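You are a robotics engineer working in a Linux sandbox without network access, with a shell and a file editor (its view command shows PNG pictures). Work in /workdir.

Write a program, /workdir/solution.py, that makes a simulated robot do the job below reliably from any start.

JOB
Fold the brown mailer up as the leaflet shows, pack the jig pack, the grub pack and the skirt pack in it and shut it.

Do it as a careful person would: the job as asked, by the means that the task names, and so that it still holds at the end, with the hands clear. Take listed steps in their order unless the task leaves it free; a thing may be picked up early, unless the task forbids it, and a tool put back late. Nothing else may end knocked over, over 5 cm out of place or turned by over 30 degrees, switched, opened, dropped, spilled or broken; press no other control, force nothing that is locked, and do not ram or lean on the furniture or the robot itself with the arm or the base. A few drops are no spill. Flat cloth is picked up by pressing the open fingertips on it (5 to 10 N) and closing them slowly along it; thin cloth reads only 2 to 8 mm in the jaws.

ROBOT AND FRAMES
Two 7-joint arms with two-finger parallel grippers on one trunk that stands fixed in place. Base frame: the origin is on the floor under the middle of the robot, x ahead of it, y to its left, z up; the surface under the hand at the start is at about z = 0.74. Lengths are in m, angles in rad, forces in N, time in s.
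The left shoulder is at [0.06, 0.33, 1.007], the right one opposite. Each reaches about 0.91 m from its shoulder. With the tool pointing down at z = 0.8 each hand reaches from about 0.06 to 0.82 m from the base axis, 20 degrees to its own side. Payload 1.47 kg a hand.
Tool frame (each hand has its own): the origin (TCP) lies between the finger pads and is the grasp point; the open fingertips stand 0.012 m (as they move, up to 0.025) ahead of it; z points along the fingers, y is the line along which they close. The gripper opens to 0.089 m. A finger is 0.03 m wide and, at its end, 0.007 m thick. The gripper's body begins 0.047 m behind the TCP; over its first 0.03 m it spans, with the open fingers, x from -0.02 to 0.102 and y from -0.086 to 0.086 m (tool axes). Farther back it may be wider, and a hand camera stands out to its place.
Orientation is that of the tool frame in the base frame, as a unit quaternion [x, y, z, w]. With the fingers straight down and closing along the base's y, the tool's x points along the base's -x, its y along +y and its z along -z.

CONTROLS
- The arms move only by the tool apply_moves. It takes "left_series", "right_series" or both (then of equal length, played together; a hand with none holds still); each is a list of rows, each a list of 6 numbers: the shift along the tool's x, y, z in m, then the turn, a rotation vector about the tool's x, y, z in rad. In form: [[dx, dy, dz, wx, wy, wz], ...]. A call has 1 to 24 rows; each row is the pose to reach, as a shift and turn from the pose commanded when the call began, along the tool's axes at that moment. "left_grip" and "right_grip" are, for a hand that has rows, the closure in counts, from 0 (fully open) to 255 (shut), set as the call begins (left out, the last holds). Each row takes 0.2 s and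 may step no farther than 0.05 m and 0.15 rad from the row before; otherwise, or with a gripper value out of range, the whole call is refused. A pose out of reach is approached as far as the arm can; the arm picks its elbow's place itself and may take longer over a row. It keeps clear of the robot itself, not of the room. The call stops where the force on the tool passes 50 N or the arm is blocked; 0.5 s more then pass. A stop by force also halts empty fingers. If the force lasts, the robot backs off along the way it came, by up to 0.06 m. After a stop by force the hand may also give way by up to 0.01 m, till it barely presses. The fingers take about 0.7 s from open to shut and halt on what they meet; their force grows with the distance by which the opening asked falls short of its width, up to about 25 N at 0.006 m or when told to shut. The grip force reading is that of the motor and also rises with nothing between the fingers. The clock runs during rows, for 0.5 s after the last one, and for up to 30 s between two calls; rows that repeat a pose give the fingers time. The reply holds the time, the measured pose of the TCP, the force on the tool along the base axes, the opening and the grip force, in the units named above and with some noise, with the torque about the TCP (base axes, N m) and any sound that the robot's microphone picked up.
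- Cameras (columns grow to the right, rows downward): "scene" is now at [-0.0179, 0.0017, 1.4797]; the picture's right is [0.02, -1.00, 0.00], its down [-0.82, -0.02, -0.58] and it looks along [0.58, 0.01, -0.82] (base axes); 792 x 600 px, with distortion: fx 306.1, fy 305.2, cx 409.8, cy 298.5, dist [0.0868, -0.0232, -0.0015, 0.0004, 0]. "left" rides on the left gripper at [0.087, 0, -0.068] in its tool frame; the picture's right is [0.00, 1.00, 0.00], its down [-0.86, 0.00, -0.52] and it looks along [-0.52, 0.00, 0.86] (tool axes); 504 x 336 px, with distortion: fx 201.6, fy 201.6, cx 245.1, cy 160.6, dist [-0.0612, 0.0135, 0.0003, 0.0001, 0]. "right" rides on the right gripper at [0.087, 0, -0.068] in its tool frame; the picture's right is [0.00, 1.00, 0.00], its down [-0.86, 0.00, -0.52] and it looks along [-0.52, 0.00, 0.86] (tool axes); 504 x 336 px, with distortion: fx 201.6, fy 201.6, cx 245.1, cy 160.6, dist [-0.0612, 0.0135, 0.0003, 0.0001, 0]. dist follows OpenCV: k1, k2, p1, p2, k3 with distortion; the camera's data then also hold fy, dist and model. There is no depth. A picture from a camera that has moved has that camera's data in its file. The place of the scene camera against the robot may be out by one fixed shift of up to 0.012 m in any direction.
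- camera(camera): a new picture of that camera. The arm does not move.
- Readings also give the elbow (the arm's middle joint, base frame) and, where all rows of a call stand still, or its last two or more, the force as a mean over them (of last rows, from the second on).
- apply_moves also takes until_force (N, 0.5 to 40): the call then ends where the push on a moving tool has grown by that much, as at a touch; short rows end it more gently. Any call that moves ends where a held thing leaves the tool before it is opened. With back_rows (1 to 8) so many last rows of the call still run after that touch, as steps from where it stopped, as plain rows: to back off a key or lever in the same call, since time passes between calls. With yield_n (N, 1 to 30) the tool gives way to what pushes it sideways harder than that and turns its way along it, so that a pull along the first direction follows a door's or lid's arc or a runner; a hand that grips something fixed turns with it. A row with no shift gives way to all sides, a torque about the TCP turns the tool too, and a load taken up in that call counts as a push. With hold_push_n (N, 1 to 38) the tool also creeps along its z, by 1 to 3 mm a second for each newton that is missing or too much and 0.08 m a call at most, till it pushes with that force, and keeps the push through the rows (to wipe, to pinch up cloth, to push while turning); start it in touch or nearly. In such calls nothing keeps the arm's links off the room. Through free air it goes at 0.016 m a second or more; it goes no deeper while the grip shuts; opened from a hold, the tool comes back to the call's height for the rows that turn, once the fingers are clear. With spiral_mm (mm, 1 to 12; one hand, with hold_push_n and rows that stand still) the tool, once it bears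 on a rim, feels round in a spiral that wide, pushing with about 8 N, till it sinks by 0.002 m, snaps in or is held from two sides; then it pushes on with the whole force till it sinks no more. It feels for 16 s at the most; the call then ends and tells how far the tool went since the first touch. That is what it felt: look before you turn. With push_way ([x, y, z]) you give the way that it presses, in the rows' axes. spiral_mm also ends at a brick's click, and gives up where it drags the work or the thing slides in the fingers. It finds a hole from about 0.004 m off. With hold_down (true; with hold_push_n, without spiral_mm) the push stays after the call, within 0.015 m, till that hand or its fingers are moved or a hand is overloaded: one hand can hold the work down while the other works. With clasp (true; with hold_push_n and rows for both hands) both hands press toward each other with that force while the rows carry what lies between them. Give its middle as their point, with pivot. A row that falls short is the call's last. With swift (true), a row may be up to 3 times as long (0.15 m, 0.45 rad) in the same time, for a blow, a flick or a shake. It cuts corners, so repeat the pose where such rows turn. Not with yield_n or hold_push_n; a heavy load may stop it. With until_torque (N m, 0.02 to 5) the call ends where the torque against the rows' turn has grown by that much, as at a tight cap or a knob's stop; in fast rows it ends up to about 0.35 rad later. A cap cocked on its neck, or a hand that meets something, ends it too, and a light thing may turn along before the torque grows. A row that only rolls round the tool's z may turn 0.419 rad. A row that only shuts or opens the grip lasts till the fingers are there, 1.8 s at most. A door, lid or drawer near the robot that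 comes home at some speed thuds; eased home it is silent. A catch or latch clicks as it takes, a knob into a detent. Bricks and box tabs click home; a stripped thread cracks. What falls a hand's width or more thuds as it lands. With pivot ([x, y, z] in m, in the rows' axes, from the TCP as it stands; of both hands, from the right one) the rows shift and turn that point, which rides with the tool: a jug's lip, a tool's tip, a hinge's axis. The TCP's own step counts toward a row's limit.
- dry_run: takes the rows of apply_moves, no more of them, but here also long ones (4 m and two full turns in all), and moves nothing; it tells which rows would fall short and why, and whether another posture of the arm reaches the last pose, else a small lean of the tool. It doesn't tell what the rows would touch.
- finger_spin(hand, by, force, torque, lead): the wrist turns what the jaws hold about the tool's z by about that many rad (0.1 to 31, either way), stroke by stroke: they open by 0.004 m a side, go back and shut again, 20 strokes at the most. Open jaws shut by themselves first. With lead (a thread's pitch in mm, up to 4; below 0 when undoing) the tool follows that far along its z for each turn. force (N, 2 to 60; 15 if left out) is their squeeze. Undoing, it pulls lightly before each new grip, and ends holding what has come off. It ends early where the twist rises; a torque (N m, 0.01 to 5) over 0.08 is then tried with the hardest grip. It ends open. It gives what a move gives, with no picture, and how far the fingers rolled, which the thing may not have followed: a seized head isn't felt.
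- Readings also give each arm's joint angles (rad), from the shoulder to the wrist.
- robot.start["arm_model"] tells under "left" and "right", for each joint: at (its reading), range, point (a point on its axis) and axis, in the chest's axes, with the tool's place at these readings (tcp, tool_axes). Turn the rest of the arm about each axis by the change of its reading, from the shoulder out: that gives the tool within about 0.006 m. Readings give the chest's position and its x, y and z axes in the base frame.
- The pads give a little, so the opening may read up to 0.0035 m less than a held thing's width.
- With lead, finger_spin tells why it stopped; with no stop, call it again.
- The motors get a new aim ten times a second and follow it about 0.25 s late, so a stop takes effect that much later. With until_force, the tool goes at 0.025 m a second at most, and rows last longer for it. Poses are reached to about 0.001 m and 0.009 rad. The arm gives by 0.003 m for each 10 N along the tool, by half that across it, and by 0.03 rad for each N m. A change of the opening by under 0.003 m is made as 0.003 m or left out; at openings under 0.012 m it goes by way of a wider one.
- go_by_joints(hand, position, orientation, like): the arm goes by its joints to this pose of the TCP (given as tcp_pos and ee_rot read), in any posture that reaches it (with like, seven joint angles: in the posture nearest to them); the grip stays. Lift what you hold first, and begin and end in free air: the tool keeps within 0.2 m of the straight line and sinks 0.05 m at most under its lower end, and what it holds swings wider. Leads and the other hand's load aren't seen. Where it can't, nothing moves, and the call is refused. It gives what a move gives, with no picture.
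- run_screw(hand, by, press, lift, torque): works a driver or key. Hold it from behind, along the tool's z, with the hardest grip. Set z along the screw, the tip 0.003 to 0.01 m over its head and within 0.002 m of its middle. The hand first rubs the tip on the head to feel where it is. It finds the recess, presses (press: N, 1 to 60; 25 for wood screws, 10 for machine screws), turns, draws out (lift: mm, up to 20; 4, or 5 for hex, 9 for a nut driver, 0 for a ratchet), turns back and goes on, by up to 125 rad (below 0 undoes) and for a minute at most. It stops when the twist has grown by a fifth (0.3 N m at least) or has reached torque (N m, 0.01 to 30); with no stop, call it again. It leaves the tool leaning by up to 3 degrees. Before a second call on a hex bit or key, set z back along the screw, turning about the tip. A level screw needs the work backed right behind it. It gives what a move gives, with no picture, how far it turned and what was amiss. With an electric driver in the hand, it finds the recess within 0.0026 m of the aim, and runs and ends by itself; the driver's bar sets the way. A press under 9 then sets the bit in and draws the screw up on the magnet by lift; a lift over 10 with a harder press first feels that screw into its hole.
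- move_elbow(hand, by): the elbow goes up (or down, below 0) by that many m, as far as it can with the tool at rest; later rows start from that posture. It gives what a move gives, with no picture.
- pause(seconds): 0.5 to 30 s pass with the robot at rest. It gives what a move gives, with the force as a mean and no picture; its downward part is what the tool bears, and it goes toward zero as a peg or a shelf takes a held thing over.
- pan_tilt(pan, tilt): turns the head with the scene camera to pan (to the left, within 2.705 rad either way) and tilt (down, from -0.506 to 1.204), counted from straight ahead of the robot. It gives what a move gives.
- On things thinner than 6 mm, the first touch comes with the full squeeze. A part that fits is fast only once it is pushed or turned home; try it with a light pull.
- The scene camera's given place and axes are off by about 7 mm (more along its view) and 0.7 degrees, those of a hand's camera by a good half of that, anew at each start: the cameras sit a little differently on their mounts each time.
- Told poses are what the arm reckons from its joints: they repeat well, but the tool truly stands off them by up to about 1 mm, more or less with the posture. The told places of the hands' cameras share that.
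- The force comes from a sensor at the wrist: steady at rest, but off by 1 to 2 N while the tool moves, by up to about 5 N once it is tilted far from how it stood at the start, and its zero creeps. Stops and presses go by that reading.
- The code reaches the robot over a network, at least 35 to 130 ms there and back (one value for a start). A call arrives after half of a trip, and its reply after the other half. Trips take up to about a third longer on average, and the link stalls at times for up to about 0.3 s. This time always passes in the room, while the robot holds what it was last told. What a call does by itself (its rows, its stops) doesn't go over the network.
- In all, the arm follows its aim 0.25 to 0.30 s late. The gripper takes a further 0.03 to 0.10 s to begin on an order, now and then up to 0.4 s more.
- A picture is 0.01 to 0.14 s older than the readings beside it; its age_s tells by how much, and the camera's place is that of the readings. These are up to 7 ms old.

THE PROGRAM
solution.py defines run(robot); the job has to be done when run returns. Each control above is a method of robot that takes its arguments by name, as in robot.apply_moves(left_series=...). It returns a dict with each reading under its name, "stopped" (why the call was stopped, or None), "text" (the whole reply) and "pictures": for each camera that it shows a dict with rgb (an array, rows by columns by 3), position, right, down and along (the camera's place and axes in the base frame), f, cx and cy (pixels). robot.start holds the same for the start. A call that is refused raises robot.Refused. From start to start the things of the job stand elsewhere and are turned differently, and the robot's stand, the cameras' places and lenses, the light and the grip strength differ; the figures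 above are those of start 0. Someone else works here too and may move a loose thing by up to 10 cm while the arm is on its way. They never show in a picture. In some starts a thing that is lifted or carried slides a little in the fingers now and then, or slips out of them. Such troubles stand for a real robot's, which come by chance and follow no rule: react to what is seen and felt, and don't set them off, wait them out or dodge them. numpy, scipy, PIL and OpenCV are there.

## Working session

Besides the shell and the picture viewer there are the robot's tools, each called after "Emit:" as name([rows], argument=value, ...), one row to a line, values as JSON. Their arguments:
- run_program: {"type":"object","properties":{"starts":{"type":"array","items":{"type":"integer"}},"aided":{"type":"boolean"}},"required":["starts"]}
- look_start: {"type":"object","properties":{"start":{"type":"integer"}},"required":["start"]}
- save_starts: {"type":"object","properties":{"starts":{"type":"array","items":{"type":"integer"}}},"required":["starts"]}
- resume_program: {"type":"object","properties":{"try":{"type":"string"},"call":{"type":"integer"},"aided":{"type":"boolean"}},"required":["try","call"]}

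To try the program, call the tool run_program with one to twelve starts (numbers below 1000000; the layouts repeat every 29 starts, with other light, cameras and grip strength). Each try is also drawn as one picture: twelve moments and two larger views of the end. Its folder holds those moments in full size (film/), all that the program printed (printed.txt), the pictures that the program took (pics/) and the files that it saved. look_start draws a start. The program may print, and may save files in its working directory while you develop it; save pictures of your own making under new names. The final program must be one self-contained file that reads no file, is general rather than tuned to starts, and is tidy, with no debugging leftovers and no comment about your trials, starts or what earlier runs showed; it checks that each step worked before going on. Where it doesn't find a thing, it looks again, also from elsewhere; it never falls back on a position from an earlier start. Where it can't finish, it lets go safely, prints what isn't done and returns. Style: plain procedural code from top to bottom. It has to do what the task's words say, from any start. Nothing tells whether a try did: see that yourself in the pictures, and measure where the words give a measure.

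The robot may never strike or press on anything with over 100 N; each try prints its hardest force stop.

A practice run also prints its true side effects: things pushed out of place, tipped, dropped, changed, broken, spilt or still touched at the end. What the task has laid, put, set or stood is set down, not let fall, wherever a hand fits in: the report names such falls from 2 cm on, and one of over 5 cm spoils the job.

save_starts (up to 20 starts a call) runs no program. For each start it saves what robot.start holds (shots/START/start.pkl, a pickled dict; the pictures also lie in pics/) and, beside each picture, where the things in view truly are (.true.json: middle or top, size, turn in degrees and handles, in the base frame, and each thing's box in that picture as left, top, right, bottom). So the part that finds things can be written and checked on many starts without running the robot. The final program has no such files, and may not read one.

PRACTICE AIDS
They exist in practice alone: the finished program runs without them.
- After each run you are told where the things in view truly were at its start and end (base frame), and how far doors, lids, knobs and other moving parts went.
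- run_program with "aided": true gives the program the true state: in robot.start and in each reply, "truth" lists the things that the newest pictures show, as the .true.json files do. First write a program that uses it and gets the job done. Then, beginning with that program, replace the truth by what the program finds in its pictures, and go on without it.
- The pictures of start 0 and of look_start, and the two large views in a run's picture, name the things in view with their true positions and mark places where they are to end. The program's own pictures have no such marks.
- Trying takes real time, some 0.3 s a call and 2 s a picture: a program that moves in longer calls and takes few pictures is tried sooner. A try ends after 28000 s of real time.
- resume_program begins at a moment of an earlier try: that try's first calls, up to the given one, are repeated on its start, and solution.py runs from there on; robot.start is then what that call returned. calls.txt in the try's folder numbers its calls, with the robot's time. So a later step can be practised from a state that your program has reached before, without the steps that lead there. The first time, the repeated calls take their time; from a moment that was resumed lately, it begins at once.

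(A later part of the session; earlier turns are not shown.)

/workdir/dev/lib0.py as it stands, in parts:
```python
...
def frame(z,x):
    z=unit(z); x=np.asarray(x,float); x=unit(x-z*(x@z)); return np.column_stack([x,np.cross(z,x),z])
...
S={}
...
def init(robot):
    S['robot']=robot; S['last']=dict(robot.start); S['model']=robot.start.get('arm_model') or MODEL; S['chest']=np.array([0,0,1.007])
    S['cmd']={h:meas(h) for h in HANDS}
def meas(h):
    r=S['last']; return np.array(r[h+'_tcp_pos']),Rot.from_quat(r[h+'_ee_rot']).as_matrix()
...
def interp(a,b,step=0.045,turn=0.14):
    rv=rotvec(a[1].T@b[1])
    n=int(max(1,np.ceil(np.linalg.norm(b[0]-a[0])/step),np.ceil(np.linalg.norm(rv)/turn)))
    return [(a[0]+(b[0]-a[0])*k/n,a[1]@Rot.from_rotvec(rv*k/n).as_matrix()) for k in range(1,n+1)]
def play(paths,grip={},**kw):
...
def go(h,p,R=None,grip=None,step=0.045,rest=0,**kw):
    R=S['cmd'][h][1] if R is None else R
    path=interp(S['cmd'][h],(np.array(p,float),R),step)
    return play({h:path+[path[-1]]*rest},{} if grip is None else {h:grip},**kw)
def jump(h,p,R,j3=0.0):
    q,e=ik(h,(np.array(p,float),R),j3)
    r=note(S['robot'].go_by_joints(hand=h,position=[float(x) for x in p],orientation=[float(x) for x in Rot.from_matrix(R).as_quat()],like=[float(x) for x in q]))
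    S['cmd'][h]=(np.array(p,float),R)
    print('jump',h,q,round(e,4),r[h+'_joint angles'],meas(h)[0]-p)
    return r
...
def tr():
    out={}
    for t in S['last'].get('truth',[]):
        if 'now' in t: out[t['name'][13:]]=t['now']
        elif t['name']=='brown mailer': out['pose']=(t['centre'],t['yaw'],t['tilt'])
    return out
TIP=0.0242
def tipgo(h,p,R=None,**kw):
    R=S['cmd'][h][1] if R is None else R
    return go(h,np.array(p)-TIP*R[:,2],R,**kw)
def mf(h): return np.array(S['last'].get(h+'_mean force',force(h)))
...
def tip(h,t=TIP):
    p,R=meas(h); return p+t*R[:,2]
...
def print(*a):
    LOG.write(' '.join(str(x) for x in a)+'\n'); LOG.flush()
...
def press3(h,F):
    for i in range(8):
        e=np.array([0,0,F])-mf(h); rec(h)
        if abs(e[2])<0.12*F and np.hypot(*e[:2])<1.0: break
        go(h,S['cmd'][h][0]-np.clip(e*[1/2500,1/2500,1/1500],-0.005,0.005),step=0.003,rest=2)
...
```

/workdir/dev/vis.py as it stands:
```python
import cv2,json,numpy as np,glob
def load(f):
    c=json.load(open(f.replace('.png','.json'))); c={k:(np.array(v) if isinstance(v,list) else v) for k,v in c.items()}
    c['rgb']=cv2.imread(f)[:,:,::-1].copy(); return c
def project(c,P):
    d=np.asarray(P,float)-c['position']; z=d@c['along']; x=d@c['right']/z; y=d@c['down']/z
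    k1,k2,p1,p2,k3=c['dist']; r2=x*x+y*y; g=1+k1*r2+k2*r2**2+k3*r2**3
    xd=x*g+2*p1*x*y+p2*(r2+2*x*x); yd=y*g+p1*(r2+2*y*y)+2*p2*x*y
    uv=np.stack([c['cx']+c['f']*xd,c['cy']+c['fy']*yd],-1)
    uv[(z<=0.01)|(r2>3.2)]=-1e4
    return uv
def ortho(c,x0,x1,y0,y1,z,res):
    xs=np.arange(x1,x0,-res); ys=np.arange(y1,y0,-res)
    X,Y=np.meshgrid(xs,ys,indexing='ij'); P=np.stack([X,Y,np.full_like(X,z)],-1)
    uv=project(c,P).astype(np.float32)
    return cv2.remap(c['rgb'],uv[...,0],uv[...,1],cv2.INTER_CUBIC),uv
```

```bash
cd /workdir; d=$(ls -d runs/* | tail -1); cat $d/log.txt; ls $d/pics; python -c "
from PIL import Image
import glob
fs=sorted(glob.glob('$d/pics/03[89]_*.png'))
W=Image.new('RGB',(1008*2,672))
for i,f in enumerate(fs[:2]): W.paste(Image.open(f).resize((1008,672),Image.LANCZOS),(1008*i,0))
W.save('dev/m0.png'); print(fs)"
```

```text
{'pose': ([0.479, 0.171, 0.741], -90.0, 0), 'front wall': 91.8, 'back wall': 0.0, 'left front ear': 0.0, 'left back ear': 0.0, 'left outer wall': 0.0, 'right back ear': 0.0, 'right outer wall': 0.0, 'lid': -0.0, 'right front ear': -0.0, 'left wall top': -0.0, 'right wall top': -0.0} (array([0.4166, 0.21  , 0.8321]), array([[-0.0083,  0.9932,  0.1158],
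       [ 1.    ,  0.0086, -0.0023],
       [-0.0033,  0.1157, -0.9933]])) [-2.14  0.48  4.92] 0.0281
50.0 [-0.21  0.06 -0.04]
50.0 [-0.41  0.1   0.1 ]
50.0 [-0.51 -0.19 -0.05] [-0.001   0.0006 -0.0026 -0.      0.0028 -0.    ]
   NOTE left hand out of reach, approached as far as the arm can : row 4 (row 4: joint 4 at its end (1 is at the shoulder); short by 0.013 m and 0.122 rad)
50.0 [-1.1  0.3 -0.5] [ 0.0003  0.0001 -0.0007 -0.0012  0.0014  0.0012]
 50 [-0.0415  0.0004  0.0362] [-1.24  0.37 -0.57] 58.3 M 0.069 ([0.479, 0.171, 0.741], -90.0, 0) [ 2.11  0.89 20.42]
 60 [-0.0347  0.0006  0.0428] [-1.55  0.08 -0.84] 65.9 M 0.095 ([0.479, 0.171, 0.741], -90.0, 0) [ 2.16  0.96 20.32]
 70 [-0.027   0.0002  0.0489] [-2.12 -0.2  -1.22] 74.5 M 0.137 ([0.479, 0.171, 0.741], -90.0, 0) [ 2.12  0.92 20.35]
 80 [-0.0178  0.0007  0.0527] [-2.4   0.84 -1.74] 83.2 M 0.157 ([0.479, 0.171, 0.741], -90.0, 0) [ 2.11  0.87 20.37]
 90 [-0.0084  0.0003  0.0543] [-3.83 -0.12 -1.78] 91.3 M 0.223 ([0.479, 0.171, 0.741], -90.0, 0) [ 2.13  0.97 20.33]
 100 [0.0008 0.0005 0.0549] [-4.29  0.84 -1.41] 99.4 M 0.235 ([0.479, 0.171, 0.741], -90.0, 0) [ 2.15  0.92 20.31]
 110 [0.0101 0.0002 0.0539] [-4.5   0.62 -1.34] 108.8 M 0.229 ([0.479, 0.171, 0.741], -90.0, 0) [ 2.11  0.95 20.31]
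      back 104 [0.0052 0.0002 0.0554] [-3.7   0.66 -0.38] 104.0 M 0.203 ([0.479, 0.171, 0.741], -90.0, 0) [ 2.12  0.92 20.29]
      back 98 [-0.001   0.0004  0.0556] [-2.69  0.17  1.41] 97.7 M 0.148 ([0.479, 0.171, 0.741], -90.0, 0) [ 2.15  0.98 20.3 ]
      back 90 [-0.0083  0.0007  0.055 ] [-2.07  0.16  0.07] 91.5 M 0.113 ([0.479, 0.171, 0.741], -90.0, 0) [ 2.14  0.89 20.37]
      back 82 [-0.0161  0.0003  0.053 ] [-2.18  0.24 -0.22] 84.5 M 0.119 ([0.479, 0.171, 0.741], -90.0, 0) [ 2.12  0.84 20.38]
      back 74 [-0.0231 -0.0002  0.0502] [-1.58  0.98 -0.18] 78.1 M 0.083 ([0.479, 0.171, 0.741], -90.0, 0) [ 2.07  0.88 20.42]
      back 66 [-0.0299  0.0002  0.0472] [-1.16  0.22 -0.01] 71.5 M 0.055 ([0.479, 0.171, 0.741], -90.0, 0) [ 2.06  0.89 20.47]
      back 58 [-0.0366 -0.0002  0.0418] [-1.38  0.47 -0.26] 63.7 M 0.067 ([0.479, 0.171, 0.741], -90.0, 0) [ 2.04  0.9  20.49]
      back 50 [-0.0413  0.0002  0.0371] [-0.52  0.58 -0.22] 58.6 M 0.028 ([0.479, 0.171, 0.741], -90.0, 0) [ 2.06  0.91 20.48]
      back 40 [-0.0477  0.0003  0.0286] [-0.49  0.69 -0.44] 57.6 M 0.035 ([0.479, 0.171, 0.741], -90.0, 0) [ 2.01  0.87 20.54]
      back 30 [-0.0514 -0.0003  0.0205] [-0.74  0.42 -0.02] 57.6 M 0.016 ([0.479, 0.171, 0.741], -90.0, 0) [ 1.97  0.86 20.57]
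   free 57.6 57.6 [-0.65  0.4   0.13]
 120 [ 0.0194 -0.0002  0.0518] [-3.71  0.41 -0.28] 118.7 M 0.187 ([0.479, 0.171, 0.741], -90.0, 0) [ 2.02  0.85 20.49]
 130 [ 0.0287 -0.0004  0.0481] [-3.96  0.4   0.43] 128.6 M 0.203 ([0.479, 0.171, 0.741], -90.0, 0) [ 2.    0.85 20.5 ]
      back 124 [0.0237 0.0002 0.0503] [-1.89  0.09  2.45] 123.2 M 0.153 ([0.479, 0.171, 0.741], -90.0, 0) [ 1.94  0.87 20.55]
      back 118 [0.0185 0.0002 0.0522] [-2.19  0.86  1.8 ] 117.9 M 0.147 ([0.479, 0.171, 0.741], -90.0, 0) [ 1.97  0.87 20.58]
      back 110 [0.0106 0.0008 0.0544] [-2.41  0.46  1.3 ] 109.5 M 0.145 ([0.479, 0.171, 0.741], -90.0, 0) [ 2.01  0.88 20.58]
      back 102 [0.0033 0.     0.0548] [-2.33  0.48  0.24] 102.3 M 0.128 ([0.479, 0.171, 0.741], -90.0, 0) [ 1.97  0.83 20.58]
      back 94 [-0.0043  0.0007  0.0552] [-1.83  0.67  0.27] 94.8 M 0.1 ([0.479, 0.171, 0.741], -90.0, 0) [ 1.97  0.83 20.58]
      back 86 [-0.0128 -0.0002  0.0544] [-1.3   0.57 -0.17] 87.8 M 0.073 ([0.479, 0.171, 0.741], -90.0, 0) [ 1.93  0.87 20.6 ]
      back 78 [-0.0195  0.0005  0.0515] [-1.56  0.43 -0.26] 81.5 M 0.085 ([0.479, 0.171, 0.741], -90.0, 0) [ 1.92  0.8  20.62]
      back 70 [-0.027  -0.0002  0.0487] [-0.93  0.35 -0.31] 74.5 M 0.054 ([0.479, 0.171, 0.741], -90.0, 0) [ 1.88  0.8  20.66]
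      back 60 [-0.0341  0.0004  0.0436] [-0.95  0.03 -0.4 ] 68.7 M 0.055 ([0.479, 0.171, 0.741], -90.0, 0) [ 1.9   0.82 20.62]
      back 50 [-0.0415  0.0006  0.0368] [-0.93  0.39 -0.14] 68.7 M 0.04 ([0.479, 0.171, 0.741], -90.0, 0) [ 1.91  0.79 20.62]
   free 68.7 68.7 [-0.91  0.43  0.02]
   STOP stopped in row 12 (right hand): the force on the tool passed its limit at 50 N (the readings are fro
 140 [ 0.034  -0.0002  0.0423] [-8.63  0.93  2.31] 134.8 M 0.444 ([0.48, 0.171, 0.741], -91.0, 0) [ 1.66 -0.31 22.94]
 150 [ 0.0431 -0.0011  0.0368] [-4.55  0.89  9.49] 141.3 M 0.576 ([0.484, 0.17, 0.741], -92.0, 0) [ 0.62 -0.19  2.49]
      back 144 [ 0.0398 -0.0007  0.0394] [-1.6   0.74  4.15] 137.2 M 0.228 ([0.484, 0.17, 0.741], -92.0, 0) [ 0.74 -0.46  2.91]
      back 138 [ 0.0348 -0.0001  0.0419] [-1.43  0.28  2.32] 131.9 M 0.141 ([0.484, 0.17, 0.741], -92.0, 0) [ 0.6  -0.51  3.02]
      back 130 [ 0.0283 -0.0004  0.0457] [-2.04  1.26  0.83] 123.8 M 0.117 ([0.484, 0.17, 0.741], -92.0, 0) [ 0.46 -0.62  3.11]
      back 122 [0.0215 0.0002 0.0495] [-2.1   0.72  1.06] 114.6 M 0.127 ([0.484, 0.17, 0.741], -92.0, 0) [ 0.58 -0.32  2.97]
      back 114 [ 0.0143 -0.0003  0.0517] [-1.99  0.91  0.36] 106.2 M 0.108 ([0.484, 0.171, 0.741], -92.0, 0) [ 0.21 -0.28  3.21]
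      back 106 [0.0064 0.0004 0.0536] [-1.21  0.69 -0.31] 97.7 M 0.063 ([0.485, 0.171, 0.741], -92.0, 0) [ 0.2  -0.17  3.21]
      back 98 [-0.0013 -0.0003  0.0537] [-1.11  0.62  0.19] 90.8 M 0.059 ([0.485, 0.171, 0.741], -92.0, 0) [ 0.18 -0.17  3.28]
      back 90 [-0.0087 -0.0006  0.0537] [-1.31  0.59  0.22] 84.3 M 0.068 ([0.485, 0.171, 0.741], -92.0, 0) [ 0.13 -0.05  3.23]
      back 80 [-0.0179 -0.0002  0.0515] [-0.52  0.44 -0.32] 78.3 M 0.033 ([0.485, 0.171, 0.741], -92.0, 0) [ 0.05 -0.03  3.29]
      back 70 [-0.027  -0.0006  0.0472] [-0.58  0.64 -0.11] 78.3 M 0.03 ([0.485, 0.171, 0.741], -92.0, 0) [-0.03  0.02  3.32]
   free 78.3 78.3 [-0.49  0.61 -0.13]
{'pose': ([0.485, 0.171, 0.741], -92.0, 0), 'left front ear': -1.1, 'back wall': 0.0, 'front wall': 78.3, 'left outer wall': 0.1, 'left back ear': 0.0, 'right outer wall': 0.0, 'right back ear': 0.0, 'left wall top': -0.1, 'lid': -0.0, 'right front ear': -1.1, 'left inner wall': -0.0}
real 167.26188588142395 147.7
051_left.json
051_left.png
052_right.json
052_right.png
053_scene.json
053_scene.png
[]
```

```bash
cd /workdir; sed -n 36,95p runs/022_start1/calls.txt | tr '\n' ';'; python -c "
from PIL import Image
import glob
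fs=sorted(glob.glob('runs/022_start1/pics/05[12]_*.png'))
W=Image.new('RGB',(756*2,504))
for i,f in enumerate(fs[:2]): W.paste(Image.open(f).resize((756,504),Image.LANCZOS),(756*i,0))
W.save('dev/m0.png'); print(fs)"
```

```text
36 55.2 s apply_moves;37 56.6 s apply_moves;38 56.7 s camera;39 56.9 s camera;40 57.0 s camera;41 58.1 s pause;42 60.1 s apply_moves;43 62.2 s apply_moves;44 64.1 s apply_moves;45 66.6 s apply_moves;46 67.9 s apply_moves;47 70.2 s apply_moves;48 71.6 s apply_moves;49 73.0 s apply_moves;50 74.5 s apply_moves;51 76.0 s apply_moves;52 77.4 s apply_moves;53 78.8 s apply_moves;54 80.1 s apply_moves;55 81.3 s apply_moves;56 82.6 s apply_moves;57 83.8 s apply_moves;58 85.0 s apply_moves;59 86.3 s apply_moves;60 87.5 s apply_moves;61 88.8 s apply_moves;62 90.2 s apply_moves;63 91.7 s apply_moves;64 95.3 s pause;65 98.3 s apply_moves;66 99.8 s apply_moves;67 101.0 s apply_moves;68 102.3 s apply_moves;69 103.5 s apply_moves;70 104.8 s apply_moves;71 106.0 s apply_moves;72 107.2 s apply_moves;73 108.5 s apply_moves;74 109.7 s apply_moves;75 111.2 s apply_moves;76 112.6 s apply_moves;77 116.2 s pause;78 119.1 s apply_moves;79 120.6 s apply_moves;80 121.8 s apply_moves;81 123.1 s apply_moves;82 124.3 s apply_moves;83 125.6 s apply_moves;84 126.8 s apply_moves;85 128.1 s apply_moves;86 129.3 s apply_moves;87 130.6 s apply_moves;88 132.0 s apply_moves;89 133.5 s apply_moves;90 137.1 s pause;91 147.7 s pause;['runs/022_start1/pics/051_left.png', 'runs/022_start1/pics/052_right.png']
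```

View /workdir/dev/m0.png

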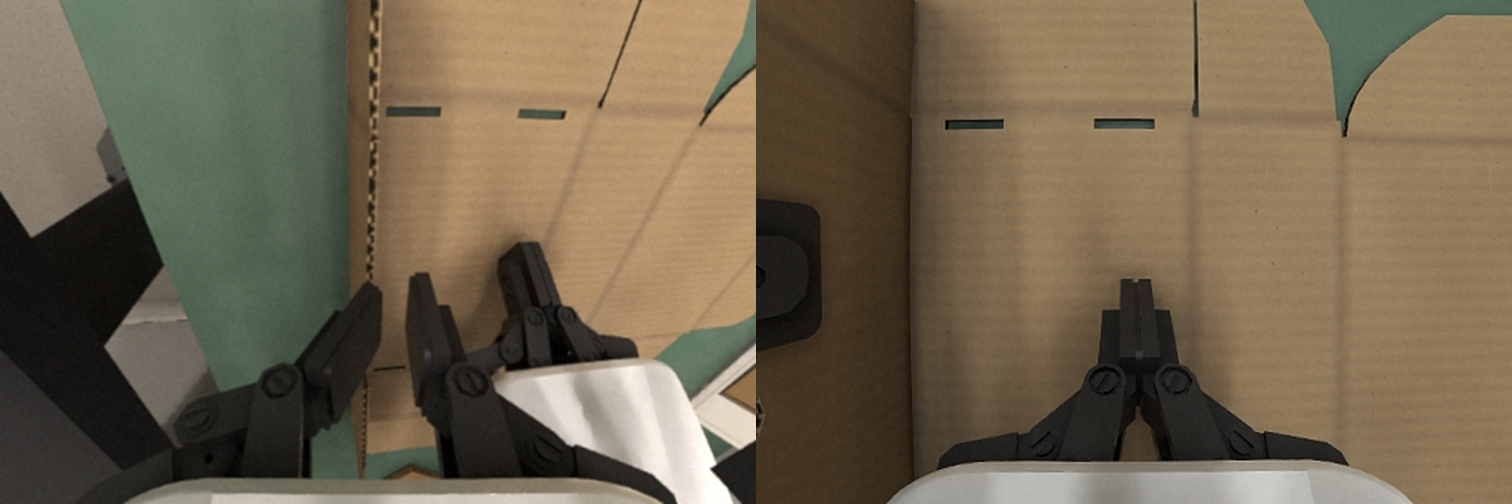

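```bash
cd /workdir; cat > dev/exp.py <<'EOF'
def run(robot):
    init(robot); t0=time.time()
    robot.camera(camera='scene'); S['last']=robot.pause(seconds=0.5)
    print(tr(),mf('left'))
    C=np.r_[tr()['pose'][0][:2],0.74]
    v=0.075
    H=C+[-0.0665,v,0.0015]
    Rl=frame([0.45,-0.35,-0.85],[0,1,0])
    def pos(th,r=0.055):
        t=np.radians(th); return H+r*np.array([-np.cos(t),0,np.sin(t)])+0.008*np.array([-np.sin(t),0,-np.cos(t)])
    S['cmd']['left']=(pos(130)-TIP*Rl[:,2],Rl)
    def to(th,tag='',step=0.008,r=0.055):
        tipgo('left',pos(th,r),step=step,rest=2); a=tr().get('front wall'); f=mf('left')
        q=tip('left')-H
        print(tag,th,q,f,a,tr().get('left front ear'),'M',round(q[0]*f[2]-q[2]*f[0],3),tr().get('pose'),mf('right')); return a
    for i in range(2):
        S['last']=robot.pause(seconds=30); print(tr().get('front wall'),mf('left'))
    to(95,step=0.015); to(55,step=0.015)
    for th in (90,120,133,138,143,148,153,158,163,168):
        to(th,r=0.055 if th<130 else 0.052)
        if S['last']['stopped']: break
    to(130,step=0.015);to(100,step=0.015); to(60,step=0.015)
    S['last']=robot.pause(seconds=20); print(tr())
    print('real',time.time()-t0,S['last']['time_s'])
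EOF
cat dev/lib0.py dev/exp.py > solution.py
```

```text
(no output)
```

Emit:
resume_program(try="runs/022_start1", call=66, aided=true)

```text
start 1: the program ran to its end; ended at 205 s after 20 calls; force stops 0; side effects: lure box is still touched; picture: runs/023_start1/film.png
truly, at the start (base frame, m): brown mailer middle [0.476, 0.17, 0.741], turned -90.0 degrees; jig pack middle [0.393, -0.323, 0.76], turned -45.0 degrees; brown mailer inside top [0.48, 0.17, 0.743], turned -90.0 degrees; grub pack middle [0.446, -0.263, 0.76], turned -42.0 degrees; skirt pack middle [0.499, -0.204, 0.76], turned -38.0 degrees; order board middle [0.446, -0.263, 0.746], turned -42.0 degrees; brown mailer front wall middle [0.373, 0.17, 0.741], turned to 0.0 degrees (shut 90.0, open 0.0); brown mailer right front ear middle [0.374, 0.035, 0.741], turned to -0.0 degrees (shut 90.0, open 0.0); brown mailer left front ear middle [0.374, 0.305, 0.741], turned to -0.0 degrees (shut 90.0, open 0.0); brown mailer back wall middle [0.579, 0.17, 0.741], turned to -0.0 degrees (shut 90.0, open 0.0); brown mailer right outer wall middle [0.476, 0.025, 0.741], turned to 0.0 degrees (shut 90.0, open 0.0); brown mailer left outer wall middle [0.476, 0.315, 0.741], turned to 0.0 degrees (shut 90.0, open 0.0); brown mailer right inner wall middle [0.476, -0.054, 0.741], turned to 0.0 degrees (shut 90.0, open 0.0); brown mailer right wall top middle [0.476, -0.015, 0.741], turned to 0.0 degrees (shut 90.0, open 0.0); brown mailer left wall top middle [0.476, 0.355, 0.741], turned to 0.0 degrees (shut 90.0, open 0.0); brown mailer right back ear middle [0.578, 0.035, 0.741], turned to 0.0 degrees (shut 90.0, open 0.0)
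truly, at the end (base frame, m): brown mailer middle [0.479, 0.171, 0.741], turned -90.0 degrees; jig pack middle [0.393, -0.323, 0.76], turned -45.0 degrees; brown mailer inside top [0.483, 0.171, 0.743], turned -90.0 degrees; grub pack middle [0.446, -0.263, 0.76], turned -42.0 degrees; skirt pack middle [0.499, -0.204, 0.76], turned -38.0 degrees; brown mailer left front ear middle [0.397, 0.302, 0.777], turned to -33.9 degrees (shut 90.0, open 0.0); brown mailer back wall middle [0.582, 0.17, 0.741], turned to 0.0 degrees (shut 90.0, open 0.0); brown mailer front wall middle [0.413, 0.172, 0.778], turned to 91.1 degrees (shut 90.0, open 0.0); brown mailer left outer wall middle [0.48, 0.316, 0.742], turned to 0.0 degrees (shut 90.0, open 0.0); brown mailer left back ear middle [0.582, 0.305, 0.742], turned to 0.0 degrees (shut 90.0, open 0.0); brown mailer right back ear middle [0.58, 0.035, 0.742], turned to 0.0 degrees (shut 90.0, open 0.0); brown mailer right outer wall middle [0.478, 0.026, 0.742], turned to 0.0 degrees (shut 90.0, open 0.0); brown mailer left wall top middle [0.48, 0.356, 0.742], turned to -0.0 degrees (shut 90.0, open 0.0); brown mailer lid middle [0.683, 0.17, 0.742], turned to -0.0 degrees (shut 90.0, open 0.0); brown mailer right front ear middle [0.395, 0.042, 0.777], turned to -34.5 degrees (shut 90.0, open 0.0); brown mailer left inner wall middle [0.481, 0.395, 0.742], turned to -0.0 degrees (shut 90.0, open 0.0)
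truly, parts that move: brown mailer front wall turns from 90 (shut) to 0 (open) degrees: 0 at the start, 0 to 159.6 on the way, 91.1 at the end; brown mailer right front ear turns from 90 (shut) to 0 (open) degrees: -0 at the start, -72.1 to -0 on the way, -34.5 at the end; brown mailer left front ear turns from 90 (shut) to 0 (open) degrees: -0 at the start, -70.2 to -0 on the way, -33.9 at the end; brown mailer back wall turns from 90 (shut) to 0 (open) degrees: -0 at the start, -0 to -0 on the way, 0 at the end; brown mailer right outer wall turns from 90 (shut) to 0 (open) degrees: 0 at the start, 0 to 0 on the way, 0 at the end; brown mailer left outer wall turns from 90 (shut) to 0 (open) degrees: 0 at the start, 0 to 0 on the way, 0 at the end; brown mailer right inner wall turns from 90 (shut) to 0 (open) degrees: 0 at the start, 0 to 0 on the way, 0 at the end; brown mailer right wall top turns from 90 (shut) to 0 (open) degrees: 0 at the start, 0 to 0 on the way, -0 at the end
```

```bash
cd /workdir; d=$(ls -d runs/* | tail -1); cat $d/log.txt
```

```text
{'pose': ([0.479, 0.171, 0.741], -90.0, 0), 'left front ear': -0.0, 'back wall': 0.0, 'front wall': 128.6, 'left outer wall': 0.0, 'left back ear': 0.0, 'right back ear': 0.0, 'right outer wall': 0.0, 'left inner wall': -0.0, 'right front ear': -0.0, 'lid': -0.0, 'right wall top': -0.0} [-3.95  0.34  0.53]
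128.9 [-3.4   0.13  1.16]
128.9 [-2.22 -0.42  2.83]
 95 [-0.0036  0.      0.0547] [-1.75  0.72 -0.11] 95.4 0.0 M 0.096 ([0.479, 0.171, 0.741], -90.0, 0) [ 2.05  0.82 20.55]
 55 [-0.0382  0.0007  0.04  ] [-0.84  0.43 -0.12] 76.3 0.0 M 0.038 ([0.479, 0.171, 0.741], -90.0, 0) [ 1.93  0.83 20.61]
 90 [-0.0086  0.0006  0.0551] [-1.6   0.15 -0.36] 91.4 0.0 M 0.091 ([0.479, 0.171, 0.741], -90.0, 0) [ 1.91  0.83 20.62]
 120 [0.0202 0.0003 0.0514] [-2.98  0.27  0.1 ] 119.7 0.0 M 0.155 ([0.479, 0.171, 0.741], -90.0, 0) [ 1.9   0.87 20.6 ]
 133 [0.0292 0.0005 0.0441] [-1.75 -0.35  2.62] 131.5 0.0 M 0.154 ([0.479, 0.171, 0.741], -90.0, 0) [ 2.05  0.85 20.58]
 138 [0.0325 0.0005 0.0414] [-3.91  0.9   3.41] 135.5 -1.9 M 0.273 ([0.479, 0.171, 0.741], -90.0, 0) [ 2.12  0.91 20.49]
 143 [0.0347 0.0003 0.039 ] [-6.    0.57  5.17] 138.8 -7.5 M 0.413 ([0.479, 0.171, 0.741], -90.0, 0) [ 2.21  1.03 20.41]
 148 [0.0374 0.0003 0.036 ] [-8.54  2.09  7.99] 142.8 -16.5 M 0.606 ([0.479, 0.171, 0.741], -90.0, 0) [ 2.34  1.1  20.31]
 153 [0.0391 0.0004 0.0335] [-10.38   2.3   10.54] 146.3 -25.7 M 0.76 ([0.479, 0.171, 0.741], -90.0, 0) [ 2.41  1.16 20.26]
 158 [0.0414 0.0005 0.0303] [-12.86   3.54  13.42] 150.5 -39.6 M 0.946 ([0.479, 0.171, 0.741], -90.0, 0) [ 2.51  1.25 20.12]
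 163 [0.0441 0.0006 0.0251] [-10.07   2.69  10.15] 157.6 -65.1 M 0.7 ([0.479, 0.171, 0.741], -90.0, 0) [ 2.39  1.08 20.33]
 168 [0.0449 0.0003 0.0232] [-12.     3.34  14.01] 159.6 -70.2 M 0.907 ([0.479, 0.171, 0.741], -90.0, 0) [ 2.62  1.26 20.03]
 130 [0.0286 0.0007 0.0472] [-1.81  0.41  0.47] 129.0 -33.9 M 0.099 ([0.479, 0.171, 0.741], -90.0, 0) [ 2.1   0.75 20.58]
 100 [0.0011 0.0005 0.0551] [-1.1   0.32  0.01] 100.1 -33.9 M 0.061 ([0.479, 0.171, 0.741], -90.0, 0) [ 2.1   0.72 20.58]
 60 [-0.0347  0.0006  0.0431] [-0.81  0.77  0.38] 91.1 -33.9 M 0.022 ([0.479, 0.171, 0.741], -90.0, 0) [ 2.05  0.72 20.57]
{'pose': ([0.479, 0.171, 0.741], -90.0, 0), 'left front ear': -33.9, 'back wall': 0.0, 'front wall': 91.1, 'left outer wall': 0.0, 'left back ear': 0.0, 'right back ear': 0.0, 'right outer wall': 0.0, 'lid': -0.0, 'right front ear': -34.5, 'left inner wall': -0.0, 'right wall top': -0.0}
real 153.70173716545105 205.3
```

```bash
cd /workdir; tail -3 runs/023_start1/calls.txt; cat > dev/exp.py <<'EOF'
def tipz(w):
    s=(w/2+0.026-0.035)/0.055
    return 0.0591+0.055*np.sqrt(1-s*s)+0.061-0.150
def counts(w): return int(np.interp(w,[0,0.0024,0.0056,0.0095,0.0156,0.0257,0.0367,0.0467,0.0576,0.0677,0.0789,0.0888],[255,250,240,230,210,180,150,120,90,60,30,0]))
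def run(robot):
    init(robot); t0=time.time()
    robot.camera(camera='scene'); S['last']=robot.pause(seconds=0.5)
    S['cmd']['left']=meas('left')
    C=np.r_[tr()['pose'][0][:2],0.74]
    # holder to the right half
    go('right',meas('right')[0]+[0,0,0.03]); S['cmd']['right']=meas('right')
    Rr=frame([0,0.5,-0.85],[0,1,0])
    tipgo('right',C+[0.0,-0.06,0.025],Rr); tipgo('right',C+[0,-0.06,0.011],Rr,step=0.005,rest=2); press3('right',20)
    go('left',meas('left')[0]+[-0.01,0.03,0.10])
    Rl=frame([0,0,-1],[1,0,0])
    jump('left',C+[-0.125,0.125,0.14],Rl)
    robot.camera(camera='left');robot.camera(camera='scene')
    K=C+[-0.0665,0.105,0.035]
    def ear(a,r=0.043):
        a=np.radians(a); d=np.array([np.sin(a),np.cos(a),0]); n=np.array([np.cos(a),-np.sin(a),0])
        return K+r*d-n*(0.0015+max(0.016*abs(n[0])+0.007*abs(n[1]),0.008*abs(n[0])+0.02*abs(n[1])))
    tipgo('left',ear(-48)+[0,0,0.06]); tipgo('left',ear(-48))
    def show(tag): 
        t=tr(); print(tag,tip('left')-C,mf('left'),{k:v for k,v in t.items() if 'left' in k or k in('pose','front wall')},mf('right'),S['last']['left_width'])
    a0=-48
    for a in (0,40,80,120,150,165,175,150,120,90,60):
        path=[(ear(x)-TIP*Rl[:,2],Rl) for x in np.linspace(a0,a,int(abs(a-a0)/12)+2)[1:]]
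        play({'left':path+[path[-1]]*2}); a0=a; show(a)
    tipgo('left',ear(60)+[0,0,0.07])
    # side flap
    Rl=frame([0,-0.1,-1],[1,0,0]); w=0.037
    def tcp(p,R,w,side): return p-tipz(w)*R[:,2]-side*w/2*R[:,1]*np.sign(R[1,1])
    def tg(p,R=Rl,w=w,side=1,**kw):
        go('left',tcp(C+p,R,w,side),R,grip=counts(w),**kw); return meas('left')[0]-tcp(C,R,w,side)
    tg([0,0.265,0.10]); tg([0,0.265,0.015],rest=1)
    m=tg([0,0.265,-0.0012],step=0.006,rest=2); print(m,mf('left'))
    z=m[2]+0.0002
    tg([0,0.265,z])
    for v in (0.260,0.258,0.257,0.256,0.255):
        m=tg([0,v,z],step=0.002,rest=1); print(m,mf('left'))
        if mf('left')[1]>3.5: break
    L=v-0.108
    for th in (4,8,14,20,30,40):
        t=np.radians(th); m=tg([0,0.108+(L-0.001*min(1,th/14))*np.cos(t),z+L*np.sin(t)],step=0.008,rest=1); show(th)
    if tr().get('left outer wall',0)<10: return
    for th,d in ((55,0.008),(70,0.016),(88,0.02)):
        t=np.radians(th); m=tg([0,0.1095+0.15*np.cos(t),0.15*np.sin(t)-d],step=0.012,rest=2); show(th)
    for ph in (15,30,45,60,80):
        t=np.radians(ph); R=frame([0,-0.1-0.3*ph/80,-1],[1,0,0])
        m=tg([0,0.1065-0.057*np.sin(t)+0.0015*np.cos(t),0.078+0.057*np.cos(t)+0.0015*np.sin(t)],R,step=0.012,rest=2); show(('roll',ph))
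    robot.camera(camera='left');robot.camera(camera='right');robot.camera(camera='scene')
    print('real',time.time()-t0,S['last']['time_s'],S['cmd'])
EOF
cat dev/lib0.py dev/exp.py > solution.py
```

```text
84 183.0 s apply_moves
85 184.7 s apply_moves
86 205.3 s pause
```

Emit:
resume_program(try="runs/023_start1", call=85, aided=true)

```text
start 1: the program ran to its end; ended at 242 s after 43 calls; force stops 0; side effects: lure box is still touched; picture: runs/024_start1/film.png
truly, at the start (base frame, m): brown mailer middle [0.476, 0.17, 0.741], turned -90.0 degrees; jig pack middle [0.393, -0.323, 0.76], turned -45.0 degrees; brown mailer inside top [0.48, 0.17, 0.743], turned -90.0 degrees; grub pack middle [0.446, -0.263, 0.76], turned -42.0 degrees; skirt pack middle [0.499, -0.204, 0.76], turned -38.0 degrees; order board middle [0.446, -0.263, 0.746], turned -42.0 degrees; brown mailer front wall middle [0.373, 0.17, 0.741], turned to 0.0 degrees (shut 90.0, open 0.0); brown mailer right front ear middle [0.374, 0.035, 0.741], turned to -0.0 degrees (shut 90.0, open 0.0); brown mailer left front ear middle [0.374, 0.305, 0.741], turned to -0.0 degrees (shut 90.0, open 0.0); brown mailer back wall middle [0.579, 0.17, 0.741], turned to -0.0 degrees (shut 90.0, open 0.0); brown mailer right outer wall middle [0.476, 0.025, 0.741], turned to 0.0 degrees (shut 90.0, open 0.0); brown mailer left outer wall middle [0.476, 0.315, 0.741], turned to 0.0 degrees (shut 90.0, open 0.0); brown mailer right inner wall middle [0.476, -0.054, 0.741], turned to 0.0 degrees (shut 90.0, open 0.0); brown mailer right wall top middle [0.476, -0.015, 0.741], turned to 0.0 degrees (shut 90.0, open 0.0); brown mailer left wall top middle [0.476, 0.355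, 0.741], turned to 0.0 degrees (shut 90.0, open 0.0); brown mailer right back ear middle [0.578, 0.035, 0.741], turned to 0.0 degrees (shut 90.0, open 0.0)
truly, at the end (base frame, m): brown mailer middle [0.48, 0.17, 0.741], turned -91.0 degrees; jig pack middle [0.393, -0.323, 0.76], turned -45.0 degrees; brown mailer inside top [0.484, 0.17, 0.743], turned -91.0 degrees; grub pack middle [0.446, -0.263, 0.76], turned -42.0 degrees; skirt pack middle [0.499, -0.204, 0.76], turned -38.0 degrees; brown mailer right outer wall middle [0.476, 0.025, 0.741], turned to 0.0 degrees (shut 90.0, open 0.0); brown mailer front wall middle [0.408, 0.172, 0.777], turned to 81.6 degrees (shut 90.0, open 0.0); brown mailer right front ear middle [0.388, 0.042, 0.774], turned to -34.5 degrees (shut 90.0, open 0.0); brown mailer right wall top middle [0.476, -0.015, 0.742], turned to -0.0 degrees (shut 90.0, open 0.0); brown mailer left inner wall middle [0.485, 0.394, 0.743], turned to 0.7 degrees (shut 90.0, open 0.0); brown mailer left wall top middle [0.484, 0.355, 0.742], turned to 0.4 degrees (shut 90.0, open 0.0); brown mailer right back ear middle [0.578, 0.033, 0.742], turned to 0.0 degrees (shut 90.0, open 0.0); brown mailer back wall middle [0.583, 0.168, 0.741], turned to 0.0 degrees (shut 90.0, open 0.0); brown mailer left front ear middle [0.44, 0.276, 0.781], turned to 90.5 degrees (shut 90.0, open 0.0); brown mailer left outer wall middle [0.483, 0.315, 0.742], turned to 0.6 degrees (shut 90.0, open 0.0); brown mailer right inner wall middle [0.475, -0.054, 0.742], turned to -0.0 degrees (shut 90.0, open 0.0)
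truly, parts that move: brown mailer front wall turns from 90 (shut) to 0 (open) degrees: 0 at the start, 0 to 159.6 on the way, 81.6 at the end; brown mailer right front ear turns from 90 (shut) to 0 (open) degrees: -0 at the start, -72.1 to -0 on the way, -34.5 at the end; brown mailer left front ear turns from 90 (shut) to 0 (open) degrees: -0 at the start, -70.2 to 170.4 on the way, 90.5 at the end; brown mailer back wall turns from 90 (shut) to 0 (open) degrees: -0 at the start, -0 to -0 on the way, 0 at the end; brown mailer right outer wall turns from 90 (shut) to 0 (open) degrees: 0 at the start, 0 to 0 on the way, 0 at the end; brown mailer left outer wall turns from 90 (shut) to 0 (open) degrees: 0 at the start, 0 to 11.5 on the way, 0.6 at the end; brown mailer right inner wall turns from 90 (shut) to 0 (open) degrees: 0 at the start, 0 to 0 on the way, -0 at the end; brown mailer right wall top turns from 90 (shut) to 0 (open) degrees: 0 at the start, 0 to 0 on the way, -0 at the end
```

```bash
cd /workdir; d=$(ls -d runs/* | tail -1); grep -v REC $d/log.txt | sed "s/left //g; s/'//g"
```

```text
jump [ 0.1149 -0.4874  0.      2.7659  0.0001  0.8631  0.1149] 0.0001 [0.113, -0.483, 0.003, 2.761, 0.0, 0.866, 0.117] [ 0.0002 -0.0002  0.    ]
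0 [-0.0838  0.1487  0.0349] [-0.08  0.59  0.16] {pose: ([0.478, 0.171, 0.741], -90.0, 0), front ear: -1.4, front wall: 90.9, outer wall: 0.0, wall top: -0.0, inner wall: -0.0, back ear: 0.0} [-0.09  0.83 18.01] 0.0
40 [-0.0552  0.1513  0.0353] [-0.76  0.73  0.44] {pose: ([0.478, 0.171, 0.741], -90.0, 0), front ear: 33.1, outer wall: 0.0, wall top: -0.0, front wall: 92.7, inner wall: -0.0, back ear: 0.0} [-0.05  0.83 18.  ] 0.0
80 [-0.0285  0.1345  0.0354] [-0.75  1.39  0.01] {pose: ([0.48, 0.17, 0.741], -91.0, 0), front ear: 68.6, outer wall: -0.0, wall top: 0.1, front wall: 92.1, inner wall: 0.1, back ear: 0.0} [ 0.56  0.19 17.94] 0.0
120 [-0.0185  0.1039  0.0358] [0.28 1.45 0.45] {pose: ([0.48, 0.17, 0.741], -91.0, 0), front ear: 112.5, outer wall: -0.0, front wall: 91.8, wall top: 0.1, inner wall: 0.1, back ear: 0.0} [ 0.58  0.12 18.02] 0.0
150 [-0.0289  0.0769  0.0355] [0.56 1.13 0.92] {pose: ([0.48, 0.17, 0.741], -91.0, 0), front ear: 146.7, front wall: 84.5, outer wall: -0.0, wall top: 0.1, back ear: 0.0, inner wall: 0.1} [ 0.6   0.15 17.95] 0.0
165 [-0.0371  0.0679  0.0354] [1.04 0.9  0.5 ] {pose: ([0.48, 0.17, 0.741], -91.0, 0), front ear: 159.4, front wall: 81.6, outer wall: -0.0, wall top: 0.1, back ear: 0.0, inner wall: 0.1} [ 0.57  0.11 17.97] 0.0
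175 [-0.0454  0.0637  0.0349] [0.84 0.68 0.12] {pose: ([0.48, 0.17, 0.741], -91.0, 0), front ear: 170.4, front wall: 81.6, outer wall: -0.0, wall top: 0.1, back ear: 0.0, inner wall: 0.1} [ 0.57  0.13 17.98] 0.0
150 [-0.0289  0.0775  0.0355] [ 0.92  0.63 -0.09] {pose: ([0.48, 0.17, 0.741], -91.0, 0), front ear: 144.3, front wall: 81.6, outer wall: -0.0, wall top: 0.1, back ear: 0.0, inner wall: 0.1} [ 0.53  0.11 18.  ] 0.0
120 [-0.0176  0.1035  0.0349] [ 0.15  0.48 -0.04] {pose: ([0.48, 0.17, 0.741], -91.0, 0), front ear: 108.7, outer wall: -0.0, wall top: 0.1, front wall: 81.6, inner wall: 0.1, back ear: 0.0} [ 0.55  0.15 17.99] 0.0
90 [-0.024   0.1262  0.0349] [0.02 0.41 0.44] {pose: ([0.48, 0.17, 0.741], -91.0, 0), front ear: 90.5, outer wall: -0.0, wall top: 0.1, front wall: 81.6, inner wall: 0.0, back ear: 0.0} [ 0.6   0.19 18.02] 0.0
60 [-0.0412  0.1462  0.0353] [0.25 0.21 0.24] {pose: ([0.48, 0.17, 0.741], -91.0, 0), front ear: 90.5, outer wall: -0.0, wall top: 0.1, front wall: 81.6, inner wall: 0.0, back ear: 0.0} [ 0.6   0.19 18.05] 0.0
[0.     0.2655 0.0005] [-0.94  0.04  2.65]
[-0.0004  0.2601  0.0008] [0.4 0.3 0.2]
[-0.0007  0.258   0.001 ] [0.3 0.5 0.2]
[-0.0002  0.2575  0.0012] [-0.8  1.9  0.3]
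[-0.0002  0.2572  0.0015] [0.2 3.1 0.1]
[-0.0002  0.257   0.0016] [-0.1  4.8  0. ]
4 [-0.0004  0.238   0.0135] [-0.2  4.1  0.2] {pose: ([0.48, 0.17, 0.741], -91.0, 0), inner wall: 1.9, wall top: 2.0, front wall: 81.6, outer wall: 2.1, front ear: 90.5, back ear: 0.0} [ 0.4  0.1 18.1] 0.0376
8 [-0.0003  0.2363  0.0236] [-0.1  4.   0.2] {pose: ([0.48, 0.17, 0.741], -91.0, 0), inner wall: 3.9, wall top: 4.1, front wall: 81.6, outer wall: 4.0, front ear: 90.5, back ear: 0.0} [ 0.5  0.1 18. ] 0.0376
14 [-0.0006  0.2325  0.0386] [0.1 4.  0.6] {pose: ([0.48, 0.17, 0.741], -91.0, 0), inner wall: 7.0, wall top: 7.4, front wall: 81.6, outer wall: 6.8, front ear: 90.5, back ear: 0.0} [ 0.4  0.  18.1] 0.0376
20 [-0.0003  0.2278  0.0534] [0.4 3.1 0.6] {pose: ([0.48, 0.17, 0.741], -91.0, 0), inner wall: 8.1, wall top: 8.7, front wall: 81.6, outer wall: 11.5, front ear: 90.5, back ear: 0.0} [ 0.5  0.2 17.9] 0.0372
30 [-0.0003  0.2161  0.0766] [-0.1  0.6  0.5] {pose: ([0.48, 0.17, 0.741], -91.0, 0), inner wall: 0.7, front wall: 81.6, wall top: 0.4, outer wall: 0.6, front ear: 90.5, back ear: 0.0} [ 0.4  0.1 18.1] 0.0367
40 [-0.0004  0.2014  0.0975] [ 0.1  0.4 -0.1] {pose: ([0.48, 0.17, 0.741], -91.0, 0), front wall: 81.6, inner wall: 0.7, wall top: 0.4, front ear: 90.5, outer wall: 0.6, back ear: 0.0} [ 0.3  0.  17.9] 0.0367
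```

```bash
cd /workdir; for g in egl osmesa; do MUJOCO_GL=$g timeout 60 python -c "
import mujoco
m=mujoco.MjModel.from_xml_string('<mujoco><worldbody><geom size=\"1\"/></worldbody></mujoco>');d=mujoco.MjData(m)
r=mujoco.Renderer(m,100,100);mujoco.mj_forward(m,d);r.update_scene(d);print('$g',r.render().shape)" 2>&1 | tail -1; done; nproc; which gcc g++ cc; python -c "import numba" 2>&1 | tail -1
python - <<'EOF'
import sys; sys.path.insert(0,'/workdir/dev')
from vis import *
import numpy as np,cv2
ims=[]
for f in ['014','016','018','021','023','025','009','012']:
    c=load('/workdir/runs/003_start1/pics/%s_left.png'%f); print(f,c['position'])
EOF
```

```text
AttributeError: 'NoneType' object has no attribute 'eglQueryString'
AttributeError: 'NoneType' object has no attribute 'glGetError'
2
ModuleNotFoundError: No module named 'numba'
014 [0.4205 0.0297 0.9195]
016 [0.5412 0.0305 0.9195]
018 [0.5413 0.1705 0.9201]
021 [0.541  0.3206 0.9197]
023 [0.6044 0.2977 0.9195]
025 [0.6023 0.2657 0.9185]
009 [0.4201 0.3203 0.9189]
012 [0.4202 0.1695 0.9194]which: no gcc in (/usr/local/sbin:/usr/local/bin:/usr/sbin:/usr/bin:/sbin:/bin)
which: no g++ in (/usr/local/sbin:/usr/local/bin:/usr/sbin:/usr/bin:/sbin:/bin)
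which: no cc in (/usr/local/sbin:/usr/local/bin:/usr/sbin:/usr/bin:/sbin:/bin)
```

```bash
cd /workdir; cat > /tmp/o.py <<'EOF'
import sys; sys.path.insert(0,'/workdir/dev')
from vis import *
import numpy as np,cv2
out=[]
for f in ['023','025']:
    c=load('/workdir/runs/003_start1/pics/%s_left.png'%f)
    res=0.00035
    x0,x1,y0,y1=0.476+0.05,0.476+0.35,0.17-0.02,0.17+0.2
    im,uv=ortho(c,x0,x1,y0,y1,0.743,res); im=im.copy()
    for u in np.arange(0.06,0.35,0.02):
        r=int((x1-0.476-u)/res); cv2.line(im,(0,r),(im.shape[1],r),(255,255,255),1); cv2.putText(im,'%d'%round(u*1000),(2,r-2),0,0.4,(255,255,0))
    for v in np.arange(0,0.2,0.02):
        k=int((y1-0.17-v)/res); cv2.line(im,(k,0),(k,im.shape[0]),(255,255,255),1); cv2.putText(im,'%d'%round(v*1000),(k+2,12),0,0.4,(255,255,0))
    out.append(im)
cv2.imwrite('/workdir/dev/m0.png',np.hstack(out)[:,:,::-1])
EOF
python /tmp/o.py; cat shots/1/pics/*scene.true.json | python -c "
import json,sys
d=json.load(sys.stdin)
for t in (d if isinstance(d,list) else d.get('things',d)): print({k:v for k,v in t.items() if k not in('box',)})" | cut -c1-260 | head -30
```

```text
{'name': 'brown mailer', 'centre': [0.476, 0.17, 0.741], 'size': [0.216, 0.133, 0.003], 'yaw': -90.0, 'tilt': 0, 'foot_top_z': [0.74, 0.743]}
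{'name': 'jig pack', 'centre': [0.393, -0.323, 0.76], 'size': [0.095, 0.046, 0.016], 'yaw': -45.0, 'tilt': 0, 'foot_top_z': [0.752, 0.768]}
{'name': 'brown mailer inside', 'top': [0.48, 0.17, 0.743], 'size': [0.172, 0.106], 'yaw': -90.0}
{'name': 'grub pack', 'centre': [0.446, -0.263, 0.76], 'size': [0.095, 0.046, 0.016], 'yaw': -42.0, 'tilt': 0, 'foot_top_z': [0.752, 0.768]}
{'name': 'skirt pack', 'centre': [0.499, -0.204, 0.76], 'size': [0.095, 0.046, 0.016], 'yaw': -38.0, 'tilt': 0, 'foot_top_z': [0.752, 0.768]}
{'name': 'order board', 'centre': [0.446, -0.263, 0.746], 'size': [0.12, 0.24, 0.012], 'yaw': -42.0, 'tilt': 0, 'foot_top_z': [0.74, 0.752]}
{'name': 'brown mailer front wall', 'centre': [0.373, 0.17, 0.741], 'moves': 'turns', 'axis': [0.0, 1.0, 0.0], 'pivot': [0.409, 0.17, 0.741], 'now': 0.0, 'shut_open': [90.0, 0.0]}
{'name': 'brown mailer right front ear', 'centre': [0.374, 0.035, 0.741], 'handles': [[0.378, 0.011, 0.741]], 'moves': 'turns', 'axis': [-1.0, 0.0, 0.0], 'pivot': [0.372, 0.065, 0.741], 'now': -0.0, 'shut_open': [90.0, 0.0]}
{'name': 'brown mailer left front ear', 'centre': [0.374, 0.305, 0.741], 'handles': [[0.378, 0.33, 0.741]], 'moves': 'turns', 'axis': [1.0, 0.0, 0.0], 'pivot': [0.372, 0.275, 0.741], 'now': -0.0, 'shut_open': [90.0, 0.0]}
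{'name': 'brown mailer back wall', 'centre': [0.579, 0.17, 0.741], 'moves': 'turns', 'axis': [0.0, -1.0, 0.0], 'pivot': [0.542, 0.17, 0.741], 'now': -0.0, 'shut_open': [90.0, 0.0]}
{'name': 'brown mailer right outer wall', 'centre': [0.476, 0.025, 0.741], 'moves': 'turns', 'axis': [-1.0, 0.0, 0.0], 'pivot': [0.476, 0.062, 0.741], 'now': 0.0, 'shut_open': [90.0, 0.0]}
{'name': 'brown mailer left outer wall', 'centre': [0.476, 0.315, 0.741], 'moves': 'turns', 'axis': [1.0, 0.0, 0.0], 'pivot': [0.476, 0.278, 0.741], 'now': 0.0, 'shut_open': [90.0, 0.0]}
{'name': 'brown mailer right inner wall', 'centre': [0.476, -0.054, 0.741], 'handles': [[0.476, -0.082, 0.741]], 'moves': 'turns', 'axis': [-1.0, 0.0, 0.0], 'pivot': [0.476, -0.018, 0.741], 'now': 0.0, 'shut_open': [90.0, 0.0]}
{'name': 'brown mailer right wall top', 'centre': [0.476, -0.015, 0.741], 'moves': 'turns', 'axis': [-1.0, 0.0, 0.0], 'pivot': [0.476, -0.011, 0.741], 'now': 0.0, 'shut_open': [90.0, 0.0]}
{'name': 'brown mailer left wall top', 'centre': [0.476, 0.355, 0.741], 'moves': 'turns', 'axis': [1.0, 0.0, 0.0], 'pivot': [0.476, 0.351, 0.741], 'now': 0.0, 'shut_open': [90.0, 0.0]}
{'name': 'brown mailer right back ear', 'centre': [0.578, 0.035, 0.741], 'handles': [[0.574, 0.011, 0.741]], 'moves': 'turns', 'axis': [-1.0, 0.0, 0.0], 'pivot': [0.58, 0.065, 0.741], 'now': 0.0, 'shut_open': [90.0, 0.0]}
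```

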